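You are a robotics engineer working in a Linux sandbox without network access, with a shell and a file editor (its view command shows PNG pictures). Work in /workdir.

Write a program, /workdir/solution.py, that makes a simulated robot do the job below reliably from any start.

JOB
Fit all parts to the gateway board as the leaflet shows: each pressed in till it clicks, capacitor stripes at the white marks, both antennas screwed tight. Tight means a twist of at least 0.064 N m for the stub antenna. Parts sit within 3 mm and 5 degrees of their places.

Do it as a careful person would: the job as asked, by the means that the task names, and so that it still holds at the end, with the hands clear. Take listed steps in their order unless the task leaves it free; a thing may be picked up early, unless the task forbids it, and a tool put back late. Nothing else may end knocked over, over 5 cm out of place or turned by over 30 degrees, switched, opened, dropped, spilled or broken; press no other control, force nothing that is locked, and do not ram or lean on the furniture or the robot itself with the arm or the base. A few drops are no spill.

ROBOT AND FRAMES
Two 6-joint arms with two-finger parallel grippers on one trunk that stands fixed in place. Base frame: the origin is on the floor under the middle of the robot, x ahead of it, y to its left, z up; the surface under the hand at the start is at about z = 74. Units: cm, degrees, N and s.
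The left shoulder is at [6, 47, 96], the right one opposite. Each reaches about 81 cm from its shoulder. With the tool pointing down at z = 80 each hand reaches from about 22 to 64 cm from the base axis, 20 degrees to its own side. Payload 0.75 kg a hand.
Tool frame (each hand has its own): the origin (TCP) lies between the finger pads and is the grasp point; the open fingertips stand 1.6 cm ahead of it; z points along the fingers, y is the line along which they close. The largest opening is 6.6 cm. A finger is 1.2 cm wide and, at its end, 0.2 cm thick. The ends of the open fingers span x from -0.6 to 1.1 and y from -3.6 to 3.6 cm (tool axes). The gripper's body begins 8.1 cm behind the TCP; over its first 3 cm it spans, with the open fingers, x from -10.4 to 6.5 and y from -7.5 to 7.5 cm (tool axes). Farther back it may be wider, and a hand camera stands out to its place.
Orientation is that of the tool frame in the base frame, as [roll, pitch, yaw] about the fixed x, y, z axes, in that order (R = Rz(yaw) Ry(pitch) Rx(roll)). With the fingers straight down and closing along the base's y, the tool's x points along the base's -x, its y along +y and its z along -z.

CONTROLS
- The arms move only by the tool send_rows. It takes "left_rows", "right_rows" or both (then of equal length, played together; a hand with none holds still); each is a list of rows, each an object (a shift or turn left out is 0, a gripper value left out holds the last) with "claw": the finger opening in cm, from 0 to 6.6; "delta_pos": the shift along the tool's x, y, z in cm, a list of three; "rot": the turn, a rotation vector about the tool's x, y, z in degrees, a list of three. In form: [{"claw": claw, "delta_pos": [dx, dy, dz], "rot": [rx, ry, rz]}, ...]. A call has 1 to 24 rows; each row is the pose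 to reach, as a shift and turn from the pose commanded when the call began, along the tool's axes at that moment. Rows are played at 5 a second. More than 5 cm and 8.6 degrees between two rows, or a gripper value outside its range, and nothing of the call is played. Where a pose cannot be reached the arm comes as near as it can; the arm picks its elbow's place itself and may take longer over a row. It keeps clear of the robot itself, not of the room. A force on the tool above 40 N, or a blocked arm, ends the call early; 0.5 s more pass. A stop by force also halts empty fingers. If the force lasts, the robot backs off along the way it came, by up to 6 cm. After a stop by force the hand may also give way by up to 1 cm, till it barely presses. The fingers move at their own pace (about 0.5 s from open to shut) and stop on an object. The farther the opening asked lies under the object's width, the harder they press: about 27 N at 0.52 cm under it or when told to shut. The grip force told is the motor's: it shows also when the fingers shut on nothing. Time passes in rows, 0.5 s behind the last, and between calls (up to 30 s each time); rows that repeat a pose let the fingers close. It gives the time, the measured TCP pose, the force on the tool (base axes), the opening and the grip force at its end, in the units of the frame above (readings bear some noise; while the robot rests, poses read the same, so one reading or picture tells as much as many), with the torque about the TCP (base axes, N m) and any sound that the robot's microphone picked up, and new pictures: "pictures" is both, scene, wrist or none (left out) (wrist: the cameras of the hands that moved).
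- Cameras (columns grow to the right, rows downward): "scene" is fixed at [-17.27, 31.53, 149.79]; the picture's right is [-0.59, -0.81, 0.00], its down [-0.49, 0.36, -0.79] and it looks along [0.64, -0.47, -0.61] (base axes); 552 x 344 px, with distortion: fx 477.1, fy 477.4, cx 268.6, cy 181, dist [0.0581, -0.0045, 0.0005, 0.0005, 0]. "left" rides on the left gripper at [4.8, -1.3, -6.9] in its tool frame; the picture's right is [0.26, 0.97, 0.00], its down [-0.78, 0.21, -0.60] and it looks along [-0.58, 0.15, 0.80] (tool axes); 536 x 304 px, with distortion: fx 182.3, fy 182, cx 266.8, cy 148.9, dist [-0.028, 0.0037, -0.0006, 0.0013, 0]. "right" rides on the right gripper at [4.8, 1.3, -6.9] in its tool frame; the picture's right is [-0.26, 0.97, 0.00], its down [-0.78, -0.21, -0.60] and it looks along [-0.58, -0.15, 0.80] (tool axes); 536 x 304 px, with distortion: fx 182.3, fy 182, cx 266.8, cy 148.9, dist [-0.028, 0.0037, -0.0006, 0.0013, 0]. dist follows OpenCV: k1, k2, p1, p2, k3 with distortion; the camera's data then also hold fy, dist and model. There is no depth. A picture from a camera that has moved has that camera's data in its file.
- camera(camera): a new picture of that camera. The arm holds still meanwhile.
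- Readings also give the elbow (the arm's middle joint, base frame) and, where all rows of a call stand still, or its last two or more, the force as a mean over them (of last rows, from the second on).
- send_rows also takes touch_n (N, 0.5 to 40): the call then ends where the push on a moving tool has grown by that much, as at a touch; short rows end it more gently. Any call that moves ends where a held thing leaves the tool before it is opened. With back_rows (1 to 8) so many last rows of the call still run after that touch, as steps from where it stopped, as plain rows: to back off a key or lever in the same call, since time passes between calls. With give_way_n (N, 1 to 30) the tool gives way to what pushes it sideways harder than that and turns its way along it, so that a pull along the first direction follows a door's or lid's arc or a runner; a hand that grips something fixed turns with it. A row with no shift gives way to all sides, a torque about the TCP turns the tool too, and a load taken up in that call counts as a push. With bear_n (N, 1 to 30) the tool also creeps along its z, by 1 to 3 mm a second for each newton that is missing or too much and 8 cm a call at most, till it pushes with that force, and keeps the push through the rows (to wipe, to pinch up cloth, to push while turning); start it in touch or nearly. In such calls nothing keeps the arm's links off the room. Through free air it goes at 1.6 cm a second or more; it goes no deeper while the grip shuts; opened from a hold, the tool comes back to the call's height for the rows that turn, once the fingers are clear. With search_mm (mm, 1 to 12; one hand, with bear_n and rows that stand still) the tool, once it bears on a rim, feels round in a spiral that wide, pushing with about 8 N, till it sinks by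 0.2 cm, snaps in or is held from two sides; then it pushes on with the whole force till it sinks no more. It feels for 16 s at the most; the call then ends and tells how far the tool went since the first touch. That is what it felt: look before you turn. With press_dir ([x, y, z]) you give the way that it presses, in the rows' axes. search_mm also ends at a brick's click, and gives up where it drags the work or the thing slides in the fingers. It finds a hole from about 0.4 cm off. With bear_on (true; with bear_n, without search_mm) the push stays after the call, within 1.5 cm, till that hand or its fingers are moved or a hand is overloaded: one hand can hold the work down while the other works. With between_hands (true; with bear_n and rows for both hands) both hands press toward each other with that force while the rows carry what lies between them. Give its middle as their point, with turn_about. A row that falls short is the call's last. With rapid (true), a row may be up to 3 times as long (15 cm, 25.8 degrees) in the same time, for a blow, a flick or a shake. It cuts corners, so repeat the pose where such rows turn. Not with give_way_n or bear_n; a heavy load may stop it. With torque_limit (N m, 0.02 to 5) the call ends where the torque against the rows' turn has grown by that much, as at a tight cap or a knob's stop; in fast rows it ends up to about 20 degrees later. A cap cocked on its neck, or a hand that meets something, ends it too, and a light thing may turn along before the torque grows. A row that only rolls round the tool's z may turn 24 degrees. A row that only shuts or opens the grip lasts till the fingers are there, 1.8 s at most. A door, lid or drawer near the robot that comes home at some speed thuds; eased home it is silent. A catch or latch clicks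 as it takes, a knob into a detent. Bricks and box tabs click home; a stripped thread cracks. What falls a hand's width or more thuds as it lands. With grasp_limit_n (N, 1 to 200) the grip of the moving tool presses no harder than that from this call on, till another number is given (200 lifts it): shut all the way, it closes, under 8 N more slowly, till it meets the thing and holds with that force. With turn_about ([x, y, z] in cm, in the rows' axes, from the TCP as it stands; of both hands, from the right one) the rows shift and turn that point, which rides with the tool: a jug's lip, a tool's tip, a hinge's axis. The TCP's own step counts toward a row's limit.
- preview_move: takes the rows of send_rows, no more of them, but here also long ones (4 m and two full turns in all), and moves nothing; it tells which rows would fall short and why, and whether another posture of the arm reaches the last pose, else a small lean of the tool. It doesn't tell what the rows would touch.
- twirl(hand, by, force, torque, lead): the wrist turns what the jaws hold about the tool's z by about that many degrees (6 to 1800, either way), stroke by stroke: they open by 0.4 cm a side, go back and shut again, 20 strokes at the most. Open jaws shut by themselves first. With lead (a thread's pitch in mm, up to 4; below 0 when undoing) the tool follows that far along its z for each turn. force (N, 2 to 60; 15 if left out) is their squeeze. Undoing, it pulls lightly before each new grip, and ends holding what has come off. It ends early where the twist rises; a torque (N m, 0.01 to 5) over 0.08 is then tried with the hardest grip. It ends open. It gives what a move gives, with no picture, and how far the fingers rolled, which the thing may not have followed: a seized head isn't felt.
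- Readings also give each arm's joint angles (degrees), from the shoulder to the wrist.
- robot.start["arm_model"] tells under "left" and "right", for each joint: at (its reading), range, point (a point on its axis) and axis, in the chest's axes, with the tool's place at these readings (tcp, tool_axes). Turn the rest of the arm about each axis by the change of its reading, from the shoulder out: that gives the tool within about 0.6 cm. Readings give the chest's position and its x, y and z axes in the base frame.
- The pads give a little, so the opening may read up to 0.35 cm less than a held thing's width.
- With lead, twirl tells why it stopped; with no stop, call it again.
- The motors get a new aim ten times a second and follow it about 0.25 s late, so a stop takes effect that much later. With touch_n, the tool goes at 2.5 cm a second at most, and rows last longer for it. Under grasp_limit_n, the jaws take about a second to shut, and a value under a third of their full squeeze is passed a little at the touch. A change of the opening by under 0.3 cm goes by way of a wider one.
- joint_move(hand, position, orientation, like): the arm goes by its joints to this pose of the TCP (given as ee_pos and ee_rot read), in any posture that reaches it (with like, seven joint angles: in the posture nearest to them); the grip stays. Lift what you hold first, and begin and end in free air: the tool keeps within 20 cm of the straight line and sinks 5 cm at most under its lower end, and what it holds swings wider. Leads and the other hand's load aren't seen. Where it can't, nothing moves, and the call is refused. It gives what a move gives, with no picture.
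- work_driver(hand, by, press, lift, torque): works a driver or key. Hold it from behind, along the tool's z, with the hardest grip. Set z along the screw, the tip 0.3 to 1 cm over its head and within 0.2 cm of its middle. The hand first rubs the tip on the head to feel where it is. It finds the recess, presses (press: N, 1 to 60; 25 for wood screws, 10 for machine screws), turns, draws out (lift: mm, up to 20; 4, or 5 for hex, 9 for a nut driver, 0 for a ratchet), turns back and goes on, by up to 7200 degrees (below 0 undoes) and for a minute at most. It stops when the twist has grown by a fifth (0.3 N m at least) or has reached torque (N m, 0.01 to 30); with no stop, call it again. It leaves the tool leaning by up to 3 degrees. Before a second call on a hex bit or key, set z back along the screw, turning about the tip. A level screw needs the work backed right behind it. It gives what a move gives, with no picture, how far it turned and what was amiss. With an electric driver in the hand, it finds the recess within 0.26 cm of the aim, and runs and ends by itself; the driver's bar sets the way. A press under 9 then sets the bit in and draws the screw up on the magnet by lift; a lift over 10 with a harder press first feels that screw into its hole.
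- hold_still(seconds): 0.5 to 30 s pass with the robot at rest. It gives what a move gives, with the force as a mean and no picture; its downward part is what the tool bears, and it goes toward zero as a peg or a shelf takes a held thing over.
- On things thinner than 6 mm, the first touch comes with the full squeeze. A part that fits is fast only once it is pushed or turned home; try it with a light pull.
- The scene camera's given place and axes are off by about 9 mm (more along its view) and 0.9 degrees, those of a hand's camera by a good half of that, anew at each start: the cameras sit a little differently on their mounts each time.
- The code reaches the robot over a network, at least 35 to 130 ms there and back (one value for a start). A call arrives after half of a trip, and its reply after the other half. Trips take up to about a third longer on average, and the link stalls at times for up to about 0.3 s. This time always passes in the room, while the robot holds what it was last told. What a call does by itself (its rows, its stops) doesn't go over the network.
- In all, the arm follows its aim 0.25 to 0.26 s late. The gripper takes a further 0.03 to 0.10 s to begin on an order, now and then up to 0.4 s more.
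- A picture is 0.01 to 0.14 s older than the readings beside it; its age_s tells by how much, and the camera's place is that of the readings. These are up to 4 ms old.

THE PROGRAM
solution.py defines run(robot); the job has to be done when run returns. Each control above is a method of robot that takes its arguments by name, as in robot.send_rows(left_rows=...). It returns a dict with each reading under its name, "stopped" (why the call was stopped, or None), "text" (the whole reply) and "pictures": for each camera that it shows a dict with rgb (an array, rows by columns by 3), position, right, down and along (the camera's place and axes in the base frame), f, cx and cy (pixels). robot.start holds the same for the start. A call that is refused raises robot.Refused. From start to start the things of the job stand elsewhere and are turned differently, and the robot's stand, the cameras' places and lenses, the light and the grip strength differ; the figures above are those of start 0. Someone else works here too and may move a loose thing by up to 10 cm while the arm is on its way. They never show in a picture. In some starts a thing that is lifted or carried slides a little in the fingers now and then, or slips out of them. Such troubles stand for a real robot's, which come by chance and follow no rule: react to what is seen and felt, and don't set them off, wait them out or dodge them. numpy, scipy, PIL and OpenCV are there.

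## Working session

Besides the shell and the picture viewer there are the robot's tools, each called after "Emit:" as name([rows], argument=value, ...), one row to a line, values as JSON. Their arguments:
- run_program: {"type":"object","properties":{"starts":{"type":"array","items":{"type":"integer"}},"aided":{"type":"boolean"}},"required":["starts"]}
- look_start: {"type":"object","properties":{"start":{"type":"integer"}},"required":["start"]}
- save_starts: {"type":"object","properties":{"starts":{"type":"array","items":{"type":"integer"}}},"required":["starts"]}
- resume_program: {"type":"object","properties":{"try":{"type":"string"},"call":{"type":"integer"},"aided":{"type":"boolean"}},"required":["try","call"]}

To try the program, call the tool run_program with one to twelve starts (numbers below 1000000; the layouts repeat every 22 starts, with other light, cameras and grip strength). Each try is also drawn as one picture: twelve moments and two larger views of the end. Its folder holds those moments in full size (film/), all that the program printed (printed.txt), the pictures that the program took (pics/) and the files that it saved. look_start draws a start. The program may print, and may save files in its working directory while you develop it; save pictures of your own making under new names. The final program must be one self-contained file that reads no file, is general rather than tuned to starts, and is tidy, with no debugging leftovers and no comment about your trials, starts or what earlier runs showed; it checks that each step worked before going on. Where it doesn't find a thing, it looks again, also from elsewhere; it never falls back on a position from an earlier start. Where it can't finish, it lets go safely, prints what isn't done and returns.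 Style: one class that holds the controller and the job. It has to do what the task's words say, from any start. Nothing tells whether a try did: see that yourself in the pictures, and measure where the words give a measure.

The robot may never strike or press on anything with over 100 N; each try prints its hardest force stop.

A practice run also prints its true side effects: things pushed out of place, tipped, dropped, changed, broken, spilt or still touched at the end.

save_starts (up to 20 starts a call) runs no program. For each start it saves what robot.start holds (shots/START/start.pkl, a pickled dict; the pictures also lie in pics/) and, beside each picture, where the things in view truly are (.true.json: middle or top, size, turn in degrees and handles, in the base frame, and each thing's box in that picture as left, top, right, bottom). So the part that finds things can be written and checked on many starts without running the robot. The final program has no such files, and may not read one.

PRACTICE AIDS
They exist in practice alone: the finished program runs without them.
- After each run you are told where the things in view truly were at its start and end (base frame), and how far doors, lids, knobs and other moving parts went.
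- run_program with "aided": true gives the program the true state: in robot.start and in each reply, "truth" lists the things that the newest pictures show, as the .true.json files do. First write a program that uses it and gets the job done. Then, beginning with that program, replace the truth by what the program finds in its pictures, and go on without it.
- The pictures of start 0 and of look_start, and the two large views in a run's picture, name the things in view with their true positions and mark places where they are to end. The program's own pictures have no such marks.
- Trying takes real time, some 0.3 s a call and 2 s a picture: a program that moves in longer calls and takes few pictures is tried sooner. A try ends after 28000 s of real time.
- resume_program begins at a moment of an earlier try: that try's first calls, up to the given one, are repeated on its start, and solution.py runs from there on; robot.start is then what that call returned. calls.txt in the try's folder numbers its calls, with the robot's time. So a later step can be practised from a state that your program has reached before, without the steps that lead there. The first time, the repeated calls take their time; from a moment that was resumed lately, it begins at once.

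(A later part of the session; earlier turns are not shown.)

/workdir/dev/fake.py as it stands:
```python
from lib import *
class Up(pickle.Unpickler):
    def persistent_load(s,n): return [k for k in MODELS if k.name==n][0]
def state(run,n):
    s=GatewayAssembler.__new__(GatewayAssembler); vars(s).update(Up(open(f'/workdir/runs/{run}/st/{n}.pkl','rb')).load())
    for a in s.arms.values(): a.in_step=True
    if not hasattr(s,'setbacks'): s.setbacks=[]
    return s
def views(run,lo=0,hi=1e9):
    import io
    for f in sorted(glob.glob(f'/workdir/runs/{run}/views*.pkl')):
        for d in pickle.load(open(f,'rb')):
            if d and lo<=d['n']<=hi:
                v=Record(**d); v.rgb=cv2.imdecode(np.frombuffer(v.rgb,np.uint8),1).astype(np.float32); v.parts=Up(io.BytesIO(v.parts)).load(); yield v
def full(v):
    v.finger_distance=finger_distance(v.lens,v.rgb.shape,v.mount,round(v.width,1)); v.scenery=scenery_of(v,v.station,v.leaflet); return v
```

```bash
cd /workdir; cat src/b_parts.py src/e_plan.py src/p_plan.py
```

```text
# ---------------------------------------------------------------- the parts
# Each part's frame has the station's axes when the part is seated, and its origin at the part's lowest end.

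# Clouds of each material's colours in (warmth, tint, lightness): the middle, and the spread's triangular root.
COLOURS = (
    ("mat", (-22, -1, 53), (3.6, 0.4, 2.3, -8.1, -0.3, 16.2)),
    ("mat", (-23, -1, 89), (2.9, 0.0, 1.5, 2.2, -1.6, 15.7)),
    ("mat", (-18, -2, 126), (3.9, 0.0, 1.2, 9.4, -1.4, 10.1)),
    ("tray", (21, 17, 45), (6.9, 2.9, 2.7, -1.7, 5.5, 23.1)),
    ("tray", (19, 16, 92), (3.6, 0.8, 1.8, -8.5, -6.1, 15.0)),
    ("tray", (11, 10, 134), (4.2, 2.4, 1.9, -8.8, -4.7, 9.5)),
    ("orange", (57, 6, 54), (15.1, -2.4, 3.8, 2.9, -4.1, 20.6)),
    ("orange", (58, -8, 108), (20.2, -4.0, 5.6, -15.5, -8.3, 8.8)),
    ("red", (65, 41, 53), (15.1, 6.4, 2.9, 4.5, -12.9, 21.6)),
    ("blue", (-60, -4, 82), (10.7, 1.0, 4.5, 14.8, -23.7, 13.5)),
    ("navy", (-41, 12, 58), (10.7, 0.5, 3.9, 1.3, -6.4, 28.9)),
    ("green", (-10, -34, 39), (7.2, -0.7, 8.4, -2.5, -15.4, 24.5)),
    ("green", (-3, -32, 108), (4.2, 2.9, 10.7, 5.2, 13.6, 13.0)),
    ("white", (2, 1, 111), (3.0, 0.1, 1.4, -1.7, 0.5, 14.0)),
    ("white", (2, 0, 142), (2.7, 0.3, 1.2, -1.1, -1.8, 12.2)),
    ("black", (-2, 3, -1), (6.1, 1.5, 2.2, -0.3, 5.6, 27.8)),
    ("gold", (32, -11, 73), (11.6, -2.3, 2.9, -3.8, -10.6, 38.8)),
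    ("purple", (-12, 38, 58), (8.0, 0.0, 11.0, 0.0, 0.0, 30.0)))
MAT_COLOUR = np.array([0.85, 1.0, 1.12])
PLAIN = list(dict.fromkeys(name for name, _, _ in COLOURS))
# How much a colour speaks for a material, where that is not the usual: for its own colour and against all others.
LIKENESS = {
    "white": dict(navy=-1), "black": dict(green=-0.6), "green": dict(black=-0.2, gold=0.3), "purple": dict(navy=0.3),
    "navy": dict(blue=0.3, black=0, purple=0.3, white=-0.5), "blue": dict(navy=0.3, white=0), "red": dict(white=0, orange=0),
    "orange": dict(gold=0.3, red=0.3, white=-0.2), "gold": dict(white=0.2, black=0.1, green=0.3, orange=0, mat=-0.4, tray=-0.4),
    "pale": dict(white=1, mat=-0.3, tray=-0.3, navy=-1), "mirror": dict(white=0.2, mat=0, tray=0, navy=-0.7),
    "disc": dict(white=0.8, mat=0.2, tray=0.2, gold=0.5, black=0.2, navy=-1), "fin": dict(black=1, mat=-0.4, tray=-0.4),
    "shade": dict(black=0.4, gold=0.3, orange=0.1, mat=-0.1, tray=-0.1), "print": dict(white=1, black=0.5),
    "hole": dict(green=0.8, gold=1.2, black=1.5), "screw": dict(green=0.8, white=1.5, gold=1, black=1, mat=0.5, tray=0.5),
    "pin": dict(white=1, mat=0, tray=0, navy=0, black=0, green=0)}
MATERIALS = list(dict.fromkeys(PLAIN + list(LIKENESS)))
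EVIDENCE = np.array([[LIKENESS.get(material, {}).get(seen, 1 if seen == material else -1 if k < 2 else -0.4)
                      for material in MATERIALS] + [0] for k, seen in enumerate(PLAIN)], np.float32)
# Details that show as small dark (-1) or bright (1) spots, and how much that counts.
SPOTS = {"print": (-1, 1.0), "hole": (-1, 0.7), "screw": (1, 0.7), "pin": (1, 3.0)}


def even_directions(count):
    height, around = 1 - (2 * np.arange(count) + 1) / count, np.arange(count) * np.pi * (3 - np.sqrt(5))
    return np.c_[np.sqrt(1 - height ** 2)[:, None] * np.c_[np.cos(around), np.sin(around)], height]


DIRECTIONS = even_directions(150)


def first_piece(pieces, origin, rays):
    """The number of the piece that each ray meets first (-1 for none), and after how many ray lengths."""
    depths = np.array([entry(piece, origin, rays) for piece in pieces])
    return np.where(np.isfinite(depths.min(0)), depths.argmin(0), -1), depths.min(0)


def surface_samples(pieces, count):
    """Points over the pieces, with the area that each stands for and the directions it is seen from."""
    rng = np.random.default_rng(0)
    sides = [np.cross(*(piece.triangles[:, i] - piece.triangles[:, 0] for i in (1, 2))) / 2 for piece in pieces]
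    areas = [np.linalg.norm(side, axis=1) for side in sides]
    shares = np.array([area.sum() ** 0.75 for area in areas])
    points, normals, materials = [], [], []
    for piece, area, n in zip(pieces, areas, np.ceil(count * shares / shares.sum()).astype(int)):
        corners = piece.triangles[np.searchsorted(np.cumsum(area), (np.arange(n) + 0.5) / n * area.sum())]
        s, t = np.sqrt((np.arange(n) * 0.7549 + rng.random()) % 1), (np.arange(n) * 0.5698 + rng.random()) % 1
        spots = (np.c_[1 - s, s * (1 - t), s * t][..., None] * corners).sum(1)
        face = (spots @ piece.planes[:, :3].T + piece.planes[:, 3]).argmax(1)
        points.append(spots)
        normals.append(piece.planes[face, :3] * area.sum() / max(n, 1))
        materials += [MATERIALS.index(piece.material)] * n
    points, normals = np.concatenate(points), np.concatenate(normals)
    seen = np.array([first_piece(pieces, 100 * d, points - 100 * d)[1] > 0.9999 for d in DIRECTIONS])
    facing = DIRECTIONS @ unit(normals).T > 0
    kept = (seen & facing).any(0)
    palette, layers = np.unique(np.array(materials)[kept], return_inverse=True)
    return Record(points=points[kept], normals=normals[kept], palette=palette, layers=layers, seen=(seen | ~facing)[:, kept])


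def edge_samples(pieces):
    """Points along the pieces' edges, with their directions, the normals of the two faces and the piece's number."""
    rows = []
    for number, piece in enumerate(pieces):
        if np.sort(np.ptp(piece.vertices, axis=0))[1] > 0.2:
            for line, sides in zip(piece.lines, piece.sides):
                if np.linalg.norm(line[1] - line[0]) > 0.14:
                    rows += [(*found, piece.planes[sides, :3], number) for found in zip(*along_lines([line], 0.25))]
    return Record(**dict(zip(("points", "directions", "normals", "pieces"), map(np.array, zip(*rows)))))


def resting(corners, middle, up):
    """The pose in which a body lies on a level floor with this direction up and its middle over the origin."""
    up = unit(np.array(up, float))
    axis = unit(np.cross(up, EZ)) if abs(up[2]) < 1 else EX
    return pose(-((corners - middle) @ up).min() * EZ, about(axis, slant(-up))) @ pose(-middle)


def model(name, sockets, colour, pieces, bulk, symmetry, ups, seat, cylinder=False):
    """A kind of part: its visible pieces, the plain bodies that enclose it and how often it repeats in a turn."""
    corners = np.concatenate([piece.vertices for piece in pieces])
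    return Record(name=name, sockets=sockets, colour=colour, pieces=pieces, bulk=bulk, hull=solid(corners),
                  rests=np.array([resting(corners, bulk[0].vertices.mean(0), up) for up in ups]),
                  height=corners[:, 2].max(), area=np.sort(np.ptp(bulk[0].vertices, axis=0))[::2].prod(),
                  symmetry=about(EZ, np.arange(0, 360, 360 // symmetry)),
                  materials=np.array([MATERIALS.index(piece.material) for piece in pieces] + [-1]),
                  samples=surface_samples(pieces, 260), edges=edge_samples(pieces), seat=np.array(seat),
                  cylinder=cylinder, grasps=None)


def shield_can(name, socket, x, y):
    pieces = [block(x - 0.02, y - 0.02, (0, 1.19), "mirror"), block(x - 0.02, y - 0.02, (1.19, 1.2), "white")]
    return model(name, [socket], "white", pieces, [block(x, y, (0, 1.2))], 4 if x == y else 2, [EZ, -EZ], (0, 0, 0))


def heat_sink():
    fins = [block(2.58, y, (0.22, 2.0), "black") for y in ((-1.22, -1.12), (1.12, 1.22))] + [block(2.5, 2.24, (0.22, 1.96), "fin")]
    return model("heat sink", ["U1", "U2"], "black", [block(2.58, 4.37, (0, 0.22), "black")] + fins,
                 [block(2.6, 2.46, (0, 2.0)), block(2.6, 4.4, (0, 0.25))], 2, [EZ, EX, -EZ], (0, 0, 0.07))


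def fuse(colour, socket):
    pieces = [block(1.78, 0.38, (0.65, 1.72), colour), block(1.88, 0.48, (1.72, 1.88), colour)]
    pieces += [block(x, 0.06, (0, 0.65), "pale") for x in ((-0.72, -0.2), (0.2, 0.72))]
    return model(colour + " fuse", [socket], colour, pieces, [block(1.85, 0.5, (0.65, 1.9)), block(1.44, 0.08, (0, 0.65))], 2, [(0, 1, 0.055)], (0, 0, 0.2))


def terminal_plug(ways, socket):
    bulk = [block((-0.66, 0.69), 0.762 * ways - 0.03, (0.9, 2.49), "green"), block((-0.25, 0.65), 0.762 * ways - 0.2, (0, 0.9), "green")]
    pieces = list(bulk)
    for y in 0.762 * (np.arange(ways) - (ways - 1) / 2):
        pieces += [block((-0.67, -0.66), (y - 0.22, y + 0.22), (1.28, 1.8), "hole"),
                   rod(0.45, (2.49, 2.5), "screw", (0.1, y), 8)]
    return model("%d-way plug" % ways, [socket], "green", pieces, bulk, 1, [EZ, EX, -EX, EY, -EY, -EZ], (-0.28, 0, 0.08))


def relay():
    pieces = [block(2.3, 1.5, (1.08, 3.35), "orange"), block(2.24, 1.44, (0.82, 1.08), "shade")]
    pieces += [block(x, (y - 0.03, y + 0.03), (0, 0.8), "shade") for x in ((-0.85, -0.3), (0.3, 0.85)) for y in (-0.4, 0.4)]
    return model("relay", ["K1", "K2", "K3"], "orange", pieces, [block(2.4, 1.6, (0.8, 3.4)), block(1.7, 0.88, (0, 0.8))], 2, [EZ, EX, EY, -EZ], (-0.05, 0, 0.18))


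def capacitor():
    body = solid(np.r_[rod(2.14, (0.65, 3.52)).vertices, rod(2.04, (0.6, 3.57)).vertices], "navy")
    arc = np.radians(np.linspace(-24, 24, 4))
    stripe = solid([(-r * np.cos(a), r * np.sin(a), z) for a in arc for r in (0.86, 1.09) for z in (0.62, 3.575)], "pale")
    pieces = [body, stripe, rod(1.6, (3.57, 3.58), "disc")] + [rod(0.17, (0, 0.6), "pin", (x, 0), 5) for x in (-0.5, 0.5)]
    return model("capacitor", ["C1", "C2"], "navy", pieces, [rod(2.18, (0.6, 3.6)), block(1.15, 0.15, (0, 0.6))], 1,
                 [*about(EZ, np.arange(0, 360, 30)) @ EX, -EZ], (0, 0, -0.55), True)


def radio_card(colour, socket, key):
    pieces = [block(1.1, 3.37, (0.7, 3.49), "white"), block(0.95, 3.1, (3.49, 3.5), colour)]
    pieces += [block(0.16, y, (0, 0.7), "gold") for y in ((-1.4, key - 0.25), (key + 0.25, 1.4))]
    pieces += [block((-0.56, -0.55), 1.9, (1.35, 2.0), "print"), block((-0.56, -0.55), 2.3, (2.35, 2.8), "print")]
    return model(colour + " radio card", [socket], "white", pieces, [block(1.16, 3.4, (0.7, 3.5)), block(0.16, 2.8, (0, 0.7))], 1, [-EX, EX, EY, -EY, -EZ], (0, 0, 0.2))


def antenna():
    pieces = [rod((1.15, 1.0), (1.0, 5.7), "black", sides=12), rod(1.4, (0, 1.0), "black", sides=12)]
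    bulk = [rod(1.13, (1.3, 3.3), sides=12), pieces[1], rod(1.13, (1.0, 5.8), sides=12)]
    return model("antenna", ["ANT1", "ANT2"], "black", pieces, bulk, 12, [EZ, (1, 0, 0.05)], (0, 0, 0.5), True)


# The leaflet's steps, in order.
STEPS = ([shield_can("medium can", "SH1", 2.9, 3.7), shield_can("small can", "SH2", 2.7, 2.7),
          shield_can("long can", "SH3", 2.5, 4.9)], [heat_sink()], [fuse("red", "F1"), fuse("blue", "F2")],
         [terminal_plug(3, "J1"), terminal_plug(4, "J2"), terminal_plug(5, "J3")], [relay()], [capacitor()],
         [radio_card("orange", "M1", 0.5), radio_card("purple", "M2", -0.5)], [antenna()])
MODELS = [kind for step in STEPS for kind in step]


# ---------------------------------------------------------------- ways to hold a part

FINGERTIP = np.array([0.37, 0, 1.55])
# Points on a finger's gripping face, counted from the fingertip, and the area that each stands for.
PAD = np.array([(x * (0.48 + 0.25 * back) - 0.08 * back, 0, -back) for back in np.arange(0.05, 1.6, 0.15)
                for x in np.linspace(-0.86, 0.86, 7)])
PAD_AREA = 0.021 * (1 - 0.5 * PAD[:, 2]) * np.exp(PAD[:, 2] / 1.2)
TIP_SKIN = FINGER_SKIN[FINGER_SKIN[:, 2] > -1]
# The point between the pads with which an antenna is turned, and its height and width at the nut and at the rod.
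STROKE_GRIP = np.array([0.33, 0, 1.15])
ANTENNA_GRIPS = ((0.55, 1.3), (2.2, 1.0))
STROKE_OPENING, STROKE_STEP = 2.4, 8
THREAD_TURNS = 2.9
# By how much the twist must grow (N m) for an antenna to count as tight.
TIGHT_TWIST = 0.1
# What it costs to lay a part down and take it up anew, against the cost of an awkward grasp.
REGRASP_TOLL = 7
TIME_LIMIT = 7200


def grasps_of(kind):
    """The ways to hold a part: each has the tool's axes, a width, and rated places for the tool (part's frame)."""
    if kind.grasps is None:
        kind.grasps = []
        for heading in range(0, 360, 15 if kind.cylinder else 90):
            spin = about(EZ, heading)
            low, high = (pick(kind.bulk[0].vertices @ spin, 0) for pick in (np.min, np.max))
            middle, half = (low + high) / 2, (high - low) / 2
            half[0] = 0.3 if kind.cylinder else half[0]
            spans = [np.arange(-int(reach / 0.12), int(reach / 0.12) + 1) * 0.12 for reach in half[::2] + 0.6]
            tips = np.array([(u, 0, z) for u in spans[0] for z in spans[1]])
            for lean in range(-180, 180, 15 if kind.cylinder else 10):
                axes = about(EY, lean) @ DOWN
                spots = tips[:, None] + PAD @ axes.T
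                weights = np.clip((half[::2] - np.abs(spots[..., ::2])) / 0.1, 0, 1).prod(2) * PAD_AREA
                area = weights.sum(1) + 1e-6
                centre = (weights[..., None] * spots).sum(1) / area[:, None]
                cost = (8 * np.maximum(1 - area / min(0.8, half[0] * 1.6), 0) ** 2 + 0.6 * np.abs(centre[:, 2])
                        + (30 if kind.cylinder else 7) * np.abs(centre[:, 0]) + 5 * np.maximum(np.abs(tips[:, 2]) - half[2] + 0.2, 0))
                good = np.nonzero((area > 0.09) & (cost < 9))[0]
                kind.grasps.append(Record(axes=spin @ axes, width=2 * half[1], cost=cost[good],
                                          places=(middle + tips[good] - axes @ FINGERTIP) @ spin.T))
    return kind.grasps


def tip_costs(grasp, place, obstacles, floor_gap):
    """For each place of a grasp, how badly the fingertips lack room round a part that has this pose."""
    tools = place @ pose(grasp.places, grasp.axes)
    tips = TIP_SKIN + (grasp.width / 2 + 0.25) * EY
    room = clearance(tools, np.r_[tips, tips @ MIRROR], np.zeros(2 * len(tips)), obstacles, 0.4)
    return np.where(room < floor_gap, np.inf, 12 * (0.4 - room) ** 2 + 2 * (0.4 - room))


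def askew_cost(kind, holds):
    """How unsure holds are that need not be square to a part: by their skew and by the pads' share on its body."""
    body, closing = kind.bulk[0], holds[:, :3, 1]
    squareness = closing @ body.planes[:, :3].T
    face = body.planes[squareness.argmax(1)]
    spots = apply(holds, FINGERTIP + PAD) @ body.planes[:, :3].T + body.planes[:, 3]
    reach = -spots / np.where(np.abs(squareness) < 1e-6, 1e-6, squareness)[:, None]
    chords = (np.where(squareness[:, None] > -1e-6, reach, np.inf).min(2)
              - np.where(squareness[:, None] > -1e-6, -np.inf, reach).max(2))
    width = np.ptp(face[:, :3] @ body.vertices.T, axis=1)[:, None]
    area = (np.clip(4 * (chords / width - 0.6), 0, 1) * PAD_AREA).sum(1)
    off_middle = (inverse(holds) @ np.r_[body.vertices.mean(0), 1])[:, :3] - FINGERTIP + 0.4 * EZ
    return ((slant(-squareness.max(1)[:, None] * EZ) / 18) ** 2 + 25 * np.maximum(1 - area / 0.7, 0) ** 2
            + 2 * np.linalg.norm(off_middle[:, ::2], axis=1) + 3 * closing[:, 2] ** 2)


def way_in(tool):
    """The direction nearest to straight up in which open fingers slide off what lies between them."""
    return unit(EZ - tool[2, 1] * tool[:3, 1])


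def cheapest_route(costs, goals, toll):
    """The carries (hand, grasp, from, to) from placement 0 to a goal; costs holds [hand, placement, grasp]."""
    onward = np.where(goals, 0, np.inf)
    levels = []
    for _ in range(4):
        ends = costs + onward[:, None]
        totals = costs + ends.min(1, keepdims=True)
        levels.append((totals, ends))
        onward = np.where(goals, np.inf, totals.min((0, 2)) + toll)
        onward[0] = np.inf
    best = [totals[:, 0].min() for totals, _ in levels]
    if np.isinf(min(best)):
        return None
    route, at = [], 0
    for totals, ends in levels[np.argmin(best)::-1]:
        hand, grasp = np.unravel_index(totals[:, at].argmin(), totals[:, at].shape)
        route.append((hand, grasp, at, ends[hand, :, grasp].argmin()))
        at = route[-1][3]
    return route
    # ------------------------------------------------------------ planning

    def seat_of(self, kind, socket):
        return self.station @ pose(kind.seat + (*SOCKETS[socket][0], 0))

    def staging_places(self, part, rests):
        """Poses in which a part could be laid down on free mat, to be taken up anew."""
        spots = grid(np.arange(25, 46, 1.5), np.arange(-62, 46, 1.5), TABLE_HEIGHT + 0.3)
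        room = np.min([(spots @ o.normals.T + o.heights).max(1) for o in self.obstacles(part)], 0)
        crowded = 6 * np.maximum(6 - room, 0) + 999 * (room < 3.2)
        chosen = {np.argmin(np.linalg.norm(spots[:, :2] - wish, axis=1) + crowded) for wish in ((30, 0), (35, -30), (36, 25))}
        spins = pose(rotation=about(EZ, np.arange(0, 360, 20)))
        return np.concatenate([pose(spots[i] - 0.3 * EZ) @ spins @ rest for rest in rests for i in chosen])

    def reach_room(self, hand, tools):
        """The room that true tool poses leave the joints, in degrees; beyond reach it falls with the distance."""
        wrists = apply(inverse(self.arms[hand].base), tools[:, :3, 3] - HAND_LENGTH * tools[:, :3, 2])
        beyond = np.linalg.norm(wrists - SHOULDER[hand], axis=1) - UPPER_ARM - FOREARM
        return np.where(beyond > 0, -15 - 5 * beyond, self.posture(hand, tools)[1])

    def awkwardness(self, hand, tools):
        """How ill true tool poses suit an arm for fine work; infinite where it cannot do it."""
        q, room = self.posture(hand, tools)
        room = np.minimum(room, self.posture(hand, shifted(tools, 3 * EZ))[1])
        reach = np.linalg.norm((tools[:, :3, 3] - SHOULDER[hand])[:, :2], axis=1)
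        cants = np.degrees(np.arcsin(np.abs(tools[:, 2, 1]).clip(0, 1)))
        cost = ((slant(tools[:, :3, 2]) / 32) ** 2 + (cants / 14) ** 2 + np.maximum(12 - room, 0) ** 2 / 20
                + np.maximum(reach - 50, 0) / 8 + np.maximum(25 - np.abs(q[:, 4]), 0) / 5)
        return np.where(room > 2, cost, np.inf)

    def plan(self, part, sockets):
        """The first carry on the best route of a part into one of these sockets, or with none to a free spot."""
        kind, grasps, obstacles = part.kind, grasps_of(part.kind), self.obstacles(part)
        seats = [(socket, self.seat_of(kind, socket) @ pose(rotation=spin)) for socket in sockets for spin in kind.symmetry[:4]]
        places = np.array([part.place] + [seat for _, seat in seats] + list(self.staging_places(part, kind.rests)))
        seated = (np.arange(len(places)) > 0) & (np.arange(len(places)) <= len(seats))
        goals = seated if sockets else np.arange(len(places)) > 0
        usual = pose([grasp.places[grasp.cost.argmin()] for grasp in grasps], [grasp.axes for grasp in grasps])
        ups = places[:, 2, :3]
        leans = np.degrees(np.arccos(np.clip(-ups @ usual[:, :3, 2].T, -1, 1)))
        cants = np.degrees(np.arcsin(np.abs(ups @ usual[:, :3, 1].T).clip(0, 1)))
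        able = np.nonzero((leans < 58) & (cants < np.where(np.arange(len(places)) == 0, 50, 35)[:, None]))
        tools = places[able[0]] @ usual[able[1]]
        costs = np.full((2, *leans.shape), np.inf, np.float32)
        for i, hand in enumerate(HANDS):
            costs[i][able] = self.awkwardness(hand, tools) * (1 + 0.5 * seated[able[0]])
        if kind.name == "capacitor":
            top_in_sight = unit((usual @ MOUNT["right"])[:, :3, 3] - kind.height * EZ)[:, 2] > 0.55
            costs[:, seated[:, None] & ~top_in_sight] = np.inf
        for setback in self.setbacks_at(part):
            if setback.hand:
                costs[HANDS.index(setback.hand), 0, angle_of((part.place @ usual)[:, :3, :3] @ setback.axes.T) < 25] += 4
        costs[:, 0] += (0 if part.flat else 1) * leans[0] / 20
        known = {}

        def snugness(p, g):
            if (p, g) not in known:
                own = [placed(body, places[p]) for body in kind.bulk[1:]]
                known[p, g] = tip_costs(grasps[g], places[p], obstacles + own, 0.12 if seated[p] else 0.02)
            return known[p, g]

        checked = {}
        for _ in range(600):
            route = cheapest_route(costs, goals, REGRASP_TOLL)
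            if route is None:
                break
            fresh = [carry for carry in route if carry not in checked]
            if not fresh:
                carry = checked[route[0]]
                carry.socket = seats[route[0][3] - 1][0] if seated[route[0][3]] else None
                carry.more = len(route) - 1
                return carry
            for h, g, a, b in fresh:
                grasp, hand = grasps[g], HANDS[h]
                rating = grasp.cost + snugness(a, g) + snugness(b, g)
                hold = pose(grasp.places[rating.argmin()], grasp.axes)
                openings = [self.free_opening(hand, places[p] @ hold, grasp.width, obstacles) if np.isfinite(rating.min())
                            else grasp.width if np.isfinite(snugness(p, g).min()) else None for p in (a, b)]
                for p, opening in zip((a, b), openings):
                    if opening is None:
                        costs[h, p, g] = np.inf
                if None not in openings:
                    costs[h, b if a == 0 and not seated[b] else a, g] += rating.min() + 2 * (openings[0] < grasp.width + 1)
                    checked[h, g, a, b] = Record(hand=hand, hold=hold, width=grasp.width, opening=openings[0],
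                                                 release=openings[1], goal=places[b], rough=False)
        return None

    def free_opening(self, hand, tool, width, obstacles):
        """The opening with which a hand can come down to this pose and close without touching anything, or None."""
        tools = shifted(tool, np.outer([0, 1.5], way_in(tool)))

        def free(opening):
            return clearance(tools, *hand_skin(self.arms[hand].mount, opening), obstacles, 0.5).min() > -0.01

        if self.posture(hand, tools)[1].min() > 1 and free(width):
            return next(filter(free, np.minimum(width + np.array([1.4, 0.9, 0.5]), OPEN)), None)
        return None

    def plan_snatch(self, part):
        """A rough grasp, askew if need be, for a part that lies where no proper one is possible."""
        kind, obstacles = part.kind, self.obstacles(part)
        points, margins = hand_skin(np.eye(4), 0)
        finger = np.arange(len(FINGER_SKIN))

        def holds(hand, start, steps):
            axes = turn(steps[:, :3]) @ start
            spans = kind.hull.vertices @ axes[:, :, 1].T
            tips = kind.bulk[0].vertices.mean(0) + (axes[:, :, ::2] @ steps[:, 3:, None])[..., 0]
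            tips += axes[:, :, 1] * ((spans.min(0) + spans.max(0)) / 2 - (tips * axes[:, :, 1]).sum(1))[:, None]
            hold, opening = pose(tips, axes) @ pose(-FINGERTIP), np.ptp(spans, axis=0) + 0.8
            tools = part.place @ hold
            room = clearance(tools, *(rows[2 * len(finger):] for rows in hand_skin(self.arms[hand].mount, 0)), obstacles, 0.3)
            for side in (1, -1):
                room = np.minimum(room, clearance(tools @ pose(np.outer(side * opening / 2, EY)), points[finger] * (1, side, 1),
                                                  margins[finger], obstacles, 0.3))
            flaws = (np.maximum(-room, 0) + np.maximum(opening - OPEN, 0) + np.maximum(4 - self.reach_room(hand, tools), 0) / 10)
            cost = askew_cost(kind, hold) + (np.abs(tools[:, 2, 1]) / 0.3) ** 2 + 3 * (0.3 - room) + 60 * flaws
            for setback in self.setbacks_at(part):
                cost += 4 * (setback.hand == hand and angle_of(tools[:, :3, :3] @ setback.axes.T) < 20)
            return cost, hold, opening, flaws

        options = []
        for hand in HANDS:
            starts = part.place[:3, :3].T @ ATTITUDES
            starts = starts[self.posture(hand, pose(middle_of(kind, part.place), ATTITUDES) @ pose(-FINGERTIP))[1] > 0]
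            if len(starts):
                for start in starts[np.argsort(holds(hand, starts, np.tile([0, 0, 0, 0, 0.2], (len(starts), 1)))[0])[:6]]:
                    step = best_of(lambda steps: -holds(hand, start, steps)[0], (8, 8, 8, 0.4, 0.4), 8, 80, self.rng)[0]
                    cost, hold, opening, flaws = (value[0] for value in holds(hand, start, step[None]))
                    if flaws < 0.08 and cost < 30:
                        options.append(Record(cost=cost, hand=hand, hold=hold, opening=min(opening, OPEN), rough=True,
                                              width=np.ptp(kind.bulk[0].vertices, axis=0)[np.abs(hold[:3, 1]).argmax()]))
        return min(options, key=lambda option: option.cost, default=None)
```

```bash
cd /workdir; cat src/o_find.py src/r_screw.py; cat dev/dbg.py dev/x7.py dev/x11.py; cat dev/t78.py
```

```text
    # ------------------------------------------------------------ finding the parts

    def place_of(self, part):
        """A part's pose; one in a hand goes with that hand."""
        for hand, arm in self.arms.items():
            if arm.held is part:
                part.place = self.tool(hand) @ part.in_hand
        return part.place

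    def site_at(self, point, others):
        """What a part near this point can rest on."""
        def near(things, reach):
            return [thing for thing in things if (thing.normals @ point + thing.heights).max() < reach]

        ground = near([placed(body, self.station) for body in TRAYS + CARRIER], 3.5)
        under = [body.high[2] for body in ground if np.isfinite(entry(body.body, apply(inverse(body.place), point + 9 * EZ), -EZ))]
        props = [placed(body, self.station) for body in POCKETS] + [placed(LEAFLET, self.leaflet)]
        props += [placed(part.kind.hull, part.place) for part in others]
        local = np.abs(apply(inverse(self.station), point)[:2] - (1.5, 0))
        mid_tray = local[0] < 6 and 21 < local[1] < 42
        return Record(floor=max(under, default=TABLE_HEIGHT), ground=ground,
                      may_lean=bool(near(props, 2.8) or (ground and not mid_tray)))

    def patches_at(self, views, point, others, radius=4.2):
        """The pieces round a point of the views that show it best."""
        views = sorted((view for view in views if shows(view, point, 2)),
                       key=lambda view: np.linalg.norm(view.camera[:3, 3] - point) - 12 * shows(view, point, 16))
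        patches = [patch_of(view, point, radius, others, [(CARRIER[0], self.station)]) for view in views[:3]]
        return [patch for patch in patches if patch]

    def others(self, part):
        return [other for other in self.parts if other is not part]

    def forget(self, part):
        """Notes that a part has left its place, near which it is to be sought."""
        self.parts = self.others(part)
        self.vacated.append(middle_of(part.kind, part.place) * (1, 1, 0) + (TABLE_HEIGHT + 1) * EZ)

    def is_gone(self, part, views):
        """Whether one of these views shows that a part is not where it was."""
        patches = self.patches_at(views, middle_of(part.kind, part.place), self.others(part), 3.2)
        return any(most > part.kind.area / 2 and score < -0.15 * most
                   for score, most in (fine_score(part.kind, part.place, [patch]) for patch in patches))

    def perceive(self, views):
        """Brings the list of loose parts in line with these views; gives the parts that are new."""
        for part in [part for part in self.parts if part.state == "loose"]:
            if self.is_gone(part, views):
                self.forget(part)
        found, tried = [], []
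        for _ in range(3):
            blobs = sorted((blob for view in views for blob in blobs_in(view, self.parts)), key=lambda b: -b.worth)
            count = len(found)
            for blob in blobs:
                pixel = project(blob.view.lens, apply(inverse(blob.view.camera), blob.point)).astype(int)
                if covered_by(blob.view, found[count:], 0.5)[pixel[1], pixel[0]] or any(
                        blob.colours == old.colours and np.linalg.norm(blob.point - old.point) < 1.2 for old in tried):
                    continue
                tried.append(blob)
                part = self.part_at(blob, views)
                if part:
                    self.parts.append(part)
                    found.append(part)
            if len(found) == count:
                break
        return found

    def part_at(self, blob, views):
        """The loose part that a blob shows, if any."""
        done = [part.kind for part in self.parts if part.state != "loose"]
        kinds = [kind for kind in MODELS if kind.colour in blob.colours and blob.area < 6 * kind.area
                 and sum(other is kind for other in done) < len(kind.sockets)]
        patches = self.patches_at(views, blob.point, self.parts)
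        if not kinds or not patches:
            return None
        fit = recognise(kinds, blob, self.site_at(blob.point, self.parts), patches, self.rng)
        close = sum(patch.scale > 9 for patch in patches)
        if fit.score < (0.3 if close else 0.05) * fit.most or fit.most < 0.4 * fit.kind.area:
            return None
        return Record(kind=fit.kind, place=fit.place, flat=fit.flat, match=fit.score / fit.most, state="loose",
                      examined=close > 1)

    def examine(self, part):
        """Looks at a part closely from two sides and recognises it and its neighbours anew."""
        middle, views, hands = middle_of(part.kind, part.place), [], HANDS
        telling = part.place[:3, 2] if abs(part.place[2, 2]) < 0.7 else -part.place[:3, 0]

        def dislike(sights, q):
            if not views:
                return 0.5 * np.abs(slant(sights) - 30) + 8 * sights @ telling
            apart = np.degrees(np.arccos(np.clip(sights @ unit(middle - views[0].camera[:3, 3]), -1, 1)))
            return np.maximum(slant(sights) - 45, 0) - np.minimum(apart, 50)

        while len(views) < 2:
            hand, q = self.viewpoint(hands, middle, (12.5, 14, 16, 19), dislike, part)
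            views, hands = views + [self.look_from(hand, q)], [hand]
            if self.is_gone(part, views[-1:]):
                return self.perceive(views[-1:])
        self.parts = [other for other in self.others(part) if other.state != "loose" or other.examined
                      or np.linalg.norm(middle_of(other.kind, other.place) - middle) > 5]
        return self.perceive(views)

    # ------------------------------------------------------------ screwing an antenna on

    def plan_strokes(self, part):
        """The hand, the hold and the range of angles for the longest easy strokes on an antenna: on its nut if there is room."""
        obstacles, angles, options = self.obstacles(part), np.arange(360, -360, -STROKE_STEP), []
        for hand, lean, (height, width) in itertools.product(HANDS, (0, 15, -15, 24, -24, 32, -32, 40, -40), ANTENNA_GRIPS):
            axes = about(EY, lean) @ DOWN
            hold = pose(height * EZ - axes @ STROKE_GRIP, axes)
            tools = pose(part.place[:3, 3], about(EZ, angles)) @ hold
            q, costs = self.posture(hand, tools)[0], self.awkwardness(hand, tools)
            good = np.isfinite(costs) & (np.abs(np.diff(q, axis=0, append=q[-1:])).max(1) < 20)
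            for opening, room in ((1.6, 0), (STROKE_OPENING, 0.3)):
                good &= clearance(tools, *hand_skin(self.arms[hand].mount, opening), obstacles, 0.5) > room
            for first, count in itertools.product(range(45), range(5, 24, 2)):
                if good[first:first + count].all():
                    mine = costs[first:first + count]
                    options.append(Record(cost=30 / (count - 1) ** 0.5 + mine.mean() + mine.max() / 2 + height, hand=hand,
                                          hold=hold, width=width, angles=angles[first:first + count]))
        if not options:
            raise Trouble("no hand can turn the antenna")
        return min(options, key=lambda option: option.cost)

    def stroke_path(self, strokes, axis):
        """The joint readings along a stroke that tightens."""
        return self.posture(strokes.hand, pose(axis, about(EZ, strokes.angles)) @ strokes.hold)[0]

    def stroke(self, strokes, axis, usual=None):
        """Turns the antenna under a light push and goes back open; gives the twists read, and whether they rose well over the
        usual ones. Without these, the fingers stay open, which shows the twist of the arm's own friction."""
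        hand, arm, foot = strokes.hand, self.arms[strokes.hand], inverse(strokes.hold)
        path, twists, stiff = self.stroke_path(strokes, axis), [], False
        start = self.tool_at(hand, path[0]) @ foot
        self.creep(hand, start, foot)
        self.line_up(hand, start, foot, 0.1)
        if usual is not None:
            self.rest(hand, 0)
            if abs(arm.width - strokes.width) > 0.3:
                raise Trouble("the antenna is not between the fingers")
        for end in range(3, len(path) + 1, 2):
            self.follow(hand, path[end - 2:end], False, force=usual is not None and (foot, -3 * EZ))
            twists.append(self.reply[hand + "_ft_torque"][2])
            if arm.width < 0.6:
                raise Trouble("the fingers slid off the antenna")
            stiff = usual is not None and (twists - usual[:len(twists)])[-3:].sum() > min(3, len(usual)) * TIGHT_TWIST
            if stiff:
                break
        self.rest(hand, STROKE_OPENING)
        self.follow(hand, self.stroke_path(strokes, axis + 0.2 * EZ)[end - 2::-1])
        return twists, stiff

    def tighten(self, part):
        """Screws down an antenna that stands on its jack, till it is stiff in two strokes running."""
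        strokes = self.plan_strokes(part)
        hand, stiff_before = strokes.hand, False
        self.use(hand)
        self.rest(hand, STROKE_OPENING)
        view = self.go_over(hand, self.tool_at(hand, self.stroke_path(strokes, part.place[:3, 3])[0]), 1.5)
        axis = (self.board_shift(view) @ part.place)[:3, 3]
        easy, last_turn = [self.stroke(strokes, axis)[0]], part.turns + 5
        while not part.tight and part.turns < last_turn:
            twists, stiff = self.stroke(strokes, axis, np.median(easy, 0))
            part.turns += len(twists) * 2 * STROKE_STEP / 360
            part.tight, stiff_before = stiff and stiff_before and part.turns > THREAD_TURNS, stiff
            easy += [] if stiff or part.turns > THREAD_TURNS else [twists]
        self.lift(hand, 6.5)
# ---- development harness
import pickle,time,sys,traceback,io,os
np.set_printoptions(precision=2,suppress=True,linewidth=200)
LOGF=open('log.txt','w'); VIEWS=[]; CALLS=[]; T0=time.time(); BASE=[0]; LIMIT=[2400]
def log(*a): print(*a,file=LOGF,flush=True)
def extra(text): return ' | '.join(l for l in text.split('\n') if not l.startswith(('left_','right_','chest','clock','left joints','right joints','truth')))[:300]
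class Spy:
    def __init__(s,r): s._r=r; s.start=r.start; s.Refused=r.Refused; s.truth=r.start.get('truth')
    def __getattr__(s,name):
        f=getattr(s._r,name)
        def g(**k):
            r=f(**k)
            if r.get('truth'): s.truth=r['truth']
            CALLS.append((name,k,{a:b for a,b in r.items() if a not in('pictures','truth')}))
            return r
        return g
class Pk(pickle.Pickler):
    def persistent_id(s,o): return o.name if isinstance(o,Record) and any(o is k for k in MODELS) else None
class Up(pickle.Unpickler):
    def persistent_load(s,n): return [k for k in MODELS if k.name==n][0]
def dumps(o): b=io.BytesIO(); Pk(b).dump(o); return b.getvalue()
def state(s):
    d={k:v for k,v in vars(s).items() if k not in('robot','reply') and not callable(v)}
    d['arms']={h:Record(**{**vars(a),'masks':{}}) for h,a in s.arms.items()}; return d
def ncall(): return len(CALLS)+BASE[0]
def checkpoint(s,note=''):
    os.makedirs('st',exist_ok=True); open(f'st/{ncall()}.pkl','wb').write(dumps(state(s))); log('CHECKPOINT',ncall(),note,'cpu',round(time.process_time()))
def restore(s,path):
    vars(s).update(Up(open(path,'rb')).load()); BASE[0]=int(os.path.basename(path)[:-4]); s.take(s.robot.start)
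def rel(s,T): return inverse(s.station)@T
def hook(A):
    take=A.take; vo=A.view_of
    def t(s,r):
        take(s,r)
        if CALLS:
            n,k,_=CALLS[-1]; h=k.get('hand') or ('left' if 'left_rows' in k else 'right'); a=s.arms[h]; T=s.tool(h)
            if a.held: T=T@a.held.in_hand
            if s.station is not None: T=inverse(s.station)@T
            o={x:y for x,y in k.items() if x not in('hand','left_rows','right_rows','position','orientation','like','pictures')}
            fr=sys._getframe(1); who=[]
            while fr and len(who)<4:
                if fr.f_code.co_name not in('send','t','w','follow','moved','refit','adv'): who.append(fr.f_code.co_name)
                fr=fr.f_back
            log(f"  #{ncall()} t{r['clock']} {who[0]}/{who[1] if len(who)>1 else ''} {h[0]}{'*' if a.held else ''}",T[:3,3],'rv' if a.held else 'z',turn_vector(T[:3,:3]).round(1) if a.held else T[:3,2],'F',a.force.round(0),'w',a.width,r[h+'_finger_force'],o or '',extra(r['text']))
        return r
    def v(s,h):
        w=vo(s,h); a=s.arms[h]; VIEWS.append(dict(n=ncall(),hand=h,rgb=cv2.imencode('.png',w.rgb.astype(np.uint8))[1].tobytes(),tool=w.tool,camera=w.camera,lens=w.lens,q=w.q,width=w.width,truth=s.reply.get('truth'),tag='/'.join(f.name for f in traceback.extract_stack()[-2:-9:-1] if f.name not in('send','follow','w','adv')),gains=w.gains,station=s.station,leaflet=s.leaflet,mount=a.mount,parts=dumps(s.parts)))
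        if len(VIEWS)%50==0: flush_views()
        return w
    A.take=t; A.view_of=v
    def wrap(name,show):
        f=getattr(A,name,None)
        if f is None: return
        def w(s,*a,**k):
            t0=time.process_time(); r=f(s,*a,**k); log(name.upper(),show(s,r,*a),'(%.1fs)'%(time.process_time()-t0)); return r
        setattr(A,name,w)
    pd=lambda s,p:f"{p.kind.name} {middle_of(p.kind,p.place).round(1)} up{p.place[2,:3]} m{p.match:.2f}{' ex' if p.examined else ''}{'' if p.flat else ' lean'}"
    wrap('perceive',lambda s,r,*a:'; '.join(pd(s,p) for p in r))
    wrap('plan',lambda s,c,p,*a:pd(s,p)+(' NONE' if c is None else f" -> {c.hand} {c.socket} more{c.more} slant {slant((p.place@c.hold)[:3,2]):.0f}>{slant((c.goal@c.hold)[:3,2]):.0f} w{c.width:.2f}+{c.opening-c.width:.1f} tip{apply(c.hold,FINGERTIP)} y{c.hold[:3,1]} camup {(p.place@c.hold)[2,0]:.1f}>{(c.goal@c.hold)[2,0]:.1f}"))
    wrap('sight_socket',lambda s,r,p,c,v:f"seat {rel(s,r)[:3,3]} fix {difference(r,c.goal)} part-seat {difference(s.place_of(p),r)}")
    rh=A.refit_held
    def refit(s,h,view,*a,**k):
        p=s.arms[h].held; b=p.in_hand; r=rh(s,h,view,*a,**k); L=pose(p.kind.height/2*EZ); log('REFIT %.2f'%r,difference(p.in_hand@L,b@L),getattr(p,'stripe','')); return r
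    A.refit_held=refit
    def note(s,t): log('TROUBLE',t)
    A.note=note
    ad=A.advance
    def adv(s,p,*a):
        checkpoint(s,pd(s,p)+' t%d'%s.reply['clock'])
        return ad(s,p,*a)
    A.advance=adv
    wrap('feel_in',lambda s,r,p,h,seat,d,sp:f"{p.kind.name} {r} off {difference(s.place_of(p),seat)} depth {d:.2f}")
    wrap('press_home',lambda s,r,p,h,seat:f"{p.kind.name} {r} off {difference(s.place_of(p),seat)}")
    wrap('plan_snatch',lambda s,c,p:pd(s,p)+(' NONE' if c is None else f" {c.hand} cost {c.cost:.1f} slant {slant((p.place@c.hold)[:3,2]):.0f} y{c.hold[:3,1]} w{c.width:.1f} o{c.opening:.1f}"))
    wrap('stroke',lambda s,r,*a:([round(100*t) for t in r[0]],r[1]))
    wrap('plan_strokes',lambda s,k,p:(checkpoint(s,'strokes'),p.socket,k.hand,round(slant(k.hold[:3,2])),np.ptp(k.angles),k.width)[1:])
    wrap('search',lambda s,r,*a:a)
hook(GatewayAssembler)
def flush_views():
    i=(len(VIEWS)-1)//50; pickle.dump(VIEWS[i*50:],open(f'views{i:02d}.pkl','wb'))
    if len(VIEWS)%50==0:
        for d in VIEWS: d.clear()
def dump(s):
    if len(VIEWS)%50: flush_views()
    pickle.dump(CALLS,open('calls.pkl','wb')); checkpoint(s,'end')
    log('real',time.time()-T0,'cpu',time.process_time(),'mem',__import__('resource').getrusage(0).ru_maxrss//1000); print('t',s.reply['clock'],'seated',len(s.seated()))
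TIME_LIMIT=2700
def run(robot):
    s=GatewayAssembler(Spy(robot))
    try: s.work()
    except Exception: log(traceback.format_exc()); print('CRASH')
    dump(s)
def curve(s,st,axis,sign,name):
    h=st.hand; a=s.arms[h]; foot=inverse(st.hold); path=s.stroke_path(st,axis)[::sign]; start=s.tool_at(h,path[0])@foot
    k=np.abs(path-a.q).sum(1).argmin()
    if k: s.follow(h,path[:k][::-1])
    s.creep(h,start,foot); s.line_up(h,start,foot,.1); s.rest(h,0); w=a.width; T=[]
    for q in path[1:]:
        s.follow(h,[q],False,force=(foot,-3*EZ)); T.append(round(100*s.reply['right_ft_torque'][2]))
    log('CURVE',name,w,T,rel(s,s.tool(h)@foot)[:3,3],s.sounds); s.rest(h,STROKE_OPENING)
def run(robot):
    s=GatewayAssembler(Spy(robot))
    try:
        restore(s,'/workdir/runs/018_start1/st/37.pkl'); s.setbacks=[]
        p=[p for p in s.parts if p.state=='seated'][0]
        st,axis=s.tighten(p); log('strokes',st.angles[[0,-1]],st.width); H=[]
        for i in range(10):
            usual=np.median(H,0) if len(H)>1 else np.full(30,9.)
            t=s.stroke(st,axis,usual); log('STROKE',i,(100*t).round().astype(int).tolist())
            if len(H)>1 and (t-usual[:len(t)]>.1).sum()>2: break
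            H.append(t)
        rod=Record(**{**vars(st),'hold':shifted(st.hold,1.65*EZ),'width':1.0})
        curve(s,st,axis,1,'fwd'); curve(s,st,axis,-1,'back'); curve(s,st,axis,1,'fwd'); curve(s,st,axis,1,'fwd')
        s.lift('right',1.7); curve(s,rod,axis,1,'rod fwd');  curve(s,rod,axis,-1,'rod back'); curve(s,rod,axis,-1,'rod back'); curve(s,rod,axis,1,'rod fwd'); curve(s,rod,axis,1,'rod fwd'); curve(s,rod,axis,1,'rod fwd')
        s.lift('right',6.5)
    except Exception: log(traceback.format_exc())
    dump(s)
from t76 import *
from scipy.optimize import minimize
np.set_printoptions(precision=3,suppress=True,linewidth=200)
RUNS={}
for run,hi in (('021_start0',700),('021_start2',700),('021_start12',330),('023_start1',999)):
    S=[o for o in seq2(run) if o.h=='right' and o.n<hi]; infeel=False
    for o in S:
        if o.tag.startswith(('touch_down','bear','creep/feel','creep/press','creep/lay')): infeel=True
        elif o.tag.startswith(('travel','creep/insert','lift')): infeel=False
        d=np.diff(o.cs,axis=0)[::-1]; s=np.sign(d[0]); tr=(d*np.cumprod(np.sign(d)==s,0)).sum(0); mono=np.abs(tr-o.dc)<1e-6
        o.s=np.where(mono,np.sign(o.dq),s); o.ok=np.where(mono,np.abs(o.dq)>[.1,.12,.2,.2,.2,.2],np.abs(tr)>[1.2,2.6,1.8,1,1,1.2])&(not infeel)&(o.name!='joint_move')&(abs(o.q[4])>20)
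        P=forward('right',o.cs); D=difference(P[1:],P[:-1]); o.L=np.linalg.norm(D[:,:3],axis=1).sum(); o.A=np.linalg.norm(D[:,3:],axis=1).sum()
        T=lag_terms(o.q,o.s); o.T=np.c_[T,T[:,1]*T[:,2]]; o.Ji=np.linalg.inv(jac('right',o.q))
    co=[]
    for j in range(6):
        E=[o for o in S if o.ok[j]]; A=np.array([o.T[j] for o in E]); y=np.array([o.q[j]-o.c[j] for o in E]); pr=np.r_[LAG_PRIOR[j],0]; c=np.linalg.solve(A.T@A+.3*np.eye(4),A.T@y+.3*pr); co.append(c)
    co=np.array(co); print(run,co.round(2).tolist())
    for o in S: o.r=o.q-o.c-(co*o.T).sum(1)
    RUNS[run]=S
def score(x,report=False):
    sp,sz,sr,L0,ka,k0=np.exp(x[:6]); sj=np.exp(x[6:]); S0=np.diag([sp**2,sp**2,sz**2]+[sr**2]*3); tot=0; out=[]
    for S in RUNS.values():
        m=np.zeros(6); P=S0.copy()
        for o in S:
            rho=np.exp(-(o.L+ka*o.A)/L0-k0); m=rho*m; P=rho**2*P+(1-rho**2)*S0
            if o.ok.any():
                H=o.Ji[o.ok]; e=o.r[o.ok]-H@m; V=H@P@H.T+np.diag(sj[o.ok]**2); Vi=np.linalg.inv(V); d=e@Vi@e; w=(5+len(e))/(5+d)
                tot+=np.log(np.linalg.det(V))/2+(5+len(e))/2*np.log1p(d/5); K=P@H.T@Vi
                if report: out+=[(j,o.L,r,a) for j,r,a in zip(np.nonzero(o.ok)[0],o.r[o.ok],e)]
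                m=m+K@e; P=P-K@H@P
    if report:
        out=np.array(out)
        for a,b in ((0,.15),(.15,.5),(.5,1.2),(1.2,3),(3,999)):
            print(a,b,' | '.join('%d %.2f>%.2f'%(m.sum(),out[m,2].std(),out[m,3].std()) for j in range(6) for m in [(out[:,0]==j)&(out[:,1]>=a)&(out[:,1]<b)]))
    return tot
x=np.log([.12,.12,.2,3,.3,.05]+[.1]*6); r=minimize(score,x,method='L-BFGS-B',options=dict(maxiter=25)); print(np.exp(r.x),r.fun); score(r.x,True)
```

```bash
cd /workdir/dev; sed -i "s/,('023_start1',999))/)/" t78.py; cat t76.py | head -30; time timeout 550 python t78.py
```

```text
from fake import *
import re
def seq2(run):
    C=pickle.load(open(f'/workdir/runs/{run}/calls.pkl','rb'))
    tags={int(m[1]):m[2] for m in re.finditer(r'#(\d+) t\S+ (\S+)',open(f'/workdir/runs/{run}/log.txt').read())}
    cmd={}; out=[]; lastq={}; lastc={}
    for i,(n,k,r) in enumerate(C):
        if n=='camera': continue
        h=k.get('hand') or ('left' if 'left_rows' in k else 'right'); P=None
        if n=='joint_move': cmd[h]=pose(k['position'],Rotation.from_euler('xyz',k['orientation'],degrees=True).as_matrix()); P=[cmd[h]]
        elif n=='send_rows' and cmd.get(h) is not None:
            P=[cmd[h]@pose(row['delta_pos'],turn(np.array(row['rot']))) for row in k[h+'_rows']]; cmd[h]=P[-1]
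        if r['stopped']: cmd[h]=None
        if cmd.get(h) is None: lastq.pop(h,None); continue
        rd=pose(r[h+'_ee_pos'],Rotation.from_euler('xyz',r[h+'_ee_rot'],degrees=True).as_matrix())
        co=np.delete(r[h+'_joint angles'],2)*JOINT_SIGN[h]-JOINT_ZERO; q=joints_near(h,rd,co); cs=[q]
        for p in P[::-1]: cs.append(joints_near(h,p,cs[-1]))
        cs=cs[:0:-1]; c=cs[-1]
        if h in lastq: out.append(Record(n=i+1,h=h,q=q,c=c,cs=np.array([lastc[h]]+cs),dq=q-lastq[h],dc=c-lastc[h],tag=tags.get(i+1,''),rows=len(P),t=r['clock'],name=n,F=np.array(r[h+'_wrist_force']),T=np.array(r[h+'_ft_torque']),cmd=cmd[h],rd=rd))
        lastq[h]=q; lastc[h]=c
    return out
def jac(h,q): return difference(forward(h,q+0.01*np.eye(6)),forward(h,q)).T*100
if __name__=='__main__':
  np.set_printoptions(precision=2,suppress=True,linewidth=200)
  for run in ('021_start0','021_start2','021_start12'):
    S=[o for o in seq2(run) if o.h=='right' and o.tag.startswith(('travel','lift','creep/pick','creep/insert')) and o.n<700]
    E=[]
    for o in S:
        d=np.diff(o.cs,axis=0)[::-1]; s=np.sign(d[0]); run_=np.cumprod(np.sign(d)==s,0); tr=(d*run_).sum(0)
        if (np.abs(tr[[1,2,4]])>[2.5,1.5,1]).all(): o.s=s; o.tr=tr; E.append(o)
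021_start0 [[-0.04, 0.0, -0.22, 0.0], [-0.2, 1.55, -0.22, -0.54], [0.24, 0.13, -0.54, 0.23], [-0.0, 0.68, -0.06, -0.09], [0.07, 0.44, -0.01, 0.12], [-0.09, 0.0, -0.17, 0.0]]
021_start2 [[-0.03, 0.0, -0.27, 0.0], [-0.02, 1.24, -0.02, -0.76], [-0.1, 0.77, -0.42, 0.14], [-0.01, 0.53, -0.09, -0.06], [0.03, 0.09, -0.01, 0.02], [-0.04, 0.0, -0.21, 0.0]]
021_start12 [[-0.02, 0.0, -0.2, 0.0], [-0.36, 1.67, 0.04, -0.82], [0.14, 0.33, -0.45, 0.27], [0.01, 0.47, -0.13, 0.22], [0.05, 0.08, -0.03, -0.06], [-0.04, 0.0, -0.29, 0.0]]
[0.078 0.073 0.108 0.028 3.701 0.425 0.097 0.097 0.08  0.075 0.132 0.132] -2836.155832224966
0 0.15 6 0.26>0.26 | 9 0.52>0.52 | 9 0.57>0.57 | 17 0.35>0.35 | 24 0.29>0.29 | 18 0.37>0.37
0.15 0.5 8 0.37>0.37 | 17 0.37>0.37 | 17 0.49>0.49 | 33 0.31>0.31 | 48 0.28>0.28 | 30 0.45>0.45
0.5 1.2 14 0.29>0.29 | 55 0.43>0.43 | 47 0.63>0.63 | 54 0.29>0.29 | 102 0.34>0.34 | 54 0.35>0.35
1.2 3 39 0.25>0.25 | 119 0.26>0.26 | 67 0.40>0.40 | 80 0.28>0.28 | 112 0.33>0.33 | 96 0.29>0.29
3 999 275 0.17>0.17 | 433 0.22>0.22 | 349 0.35>0.35 | 341 0.24>0.24 | 425 0.28>0.28 | 367 0.32>0.32
real	0m22.938s
user	0m22.804s
sys	0m0.128s
```

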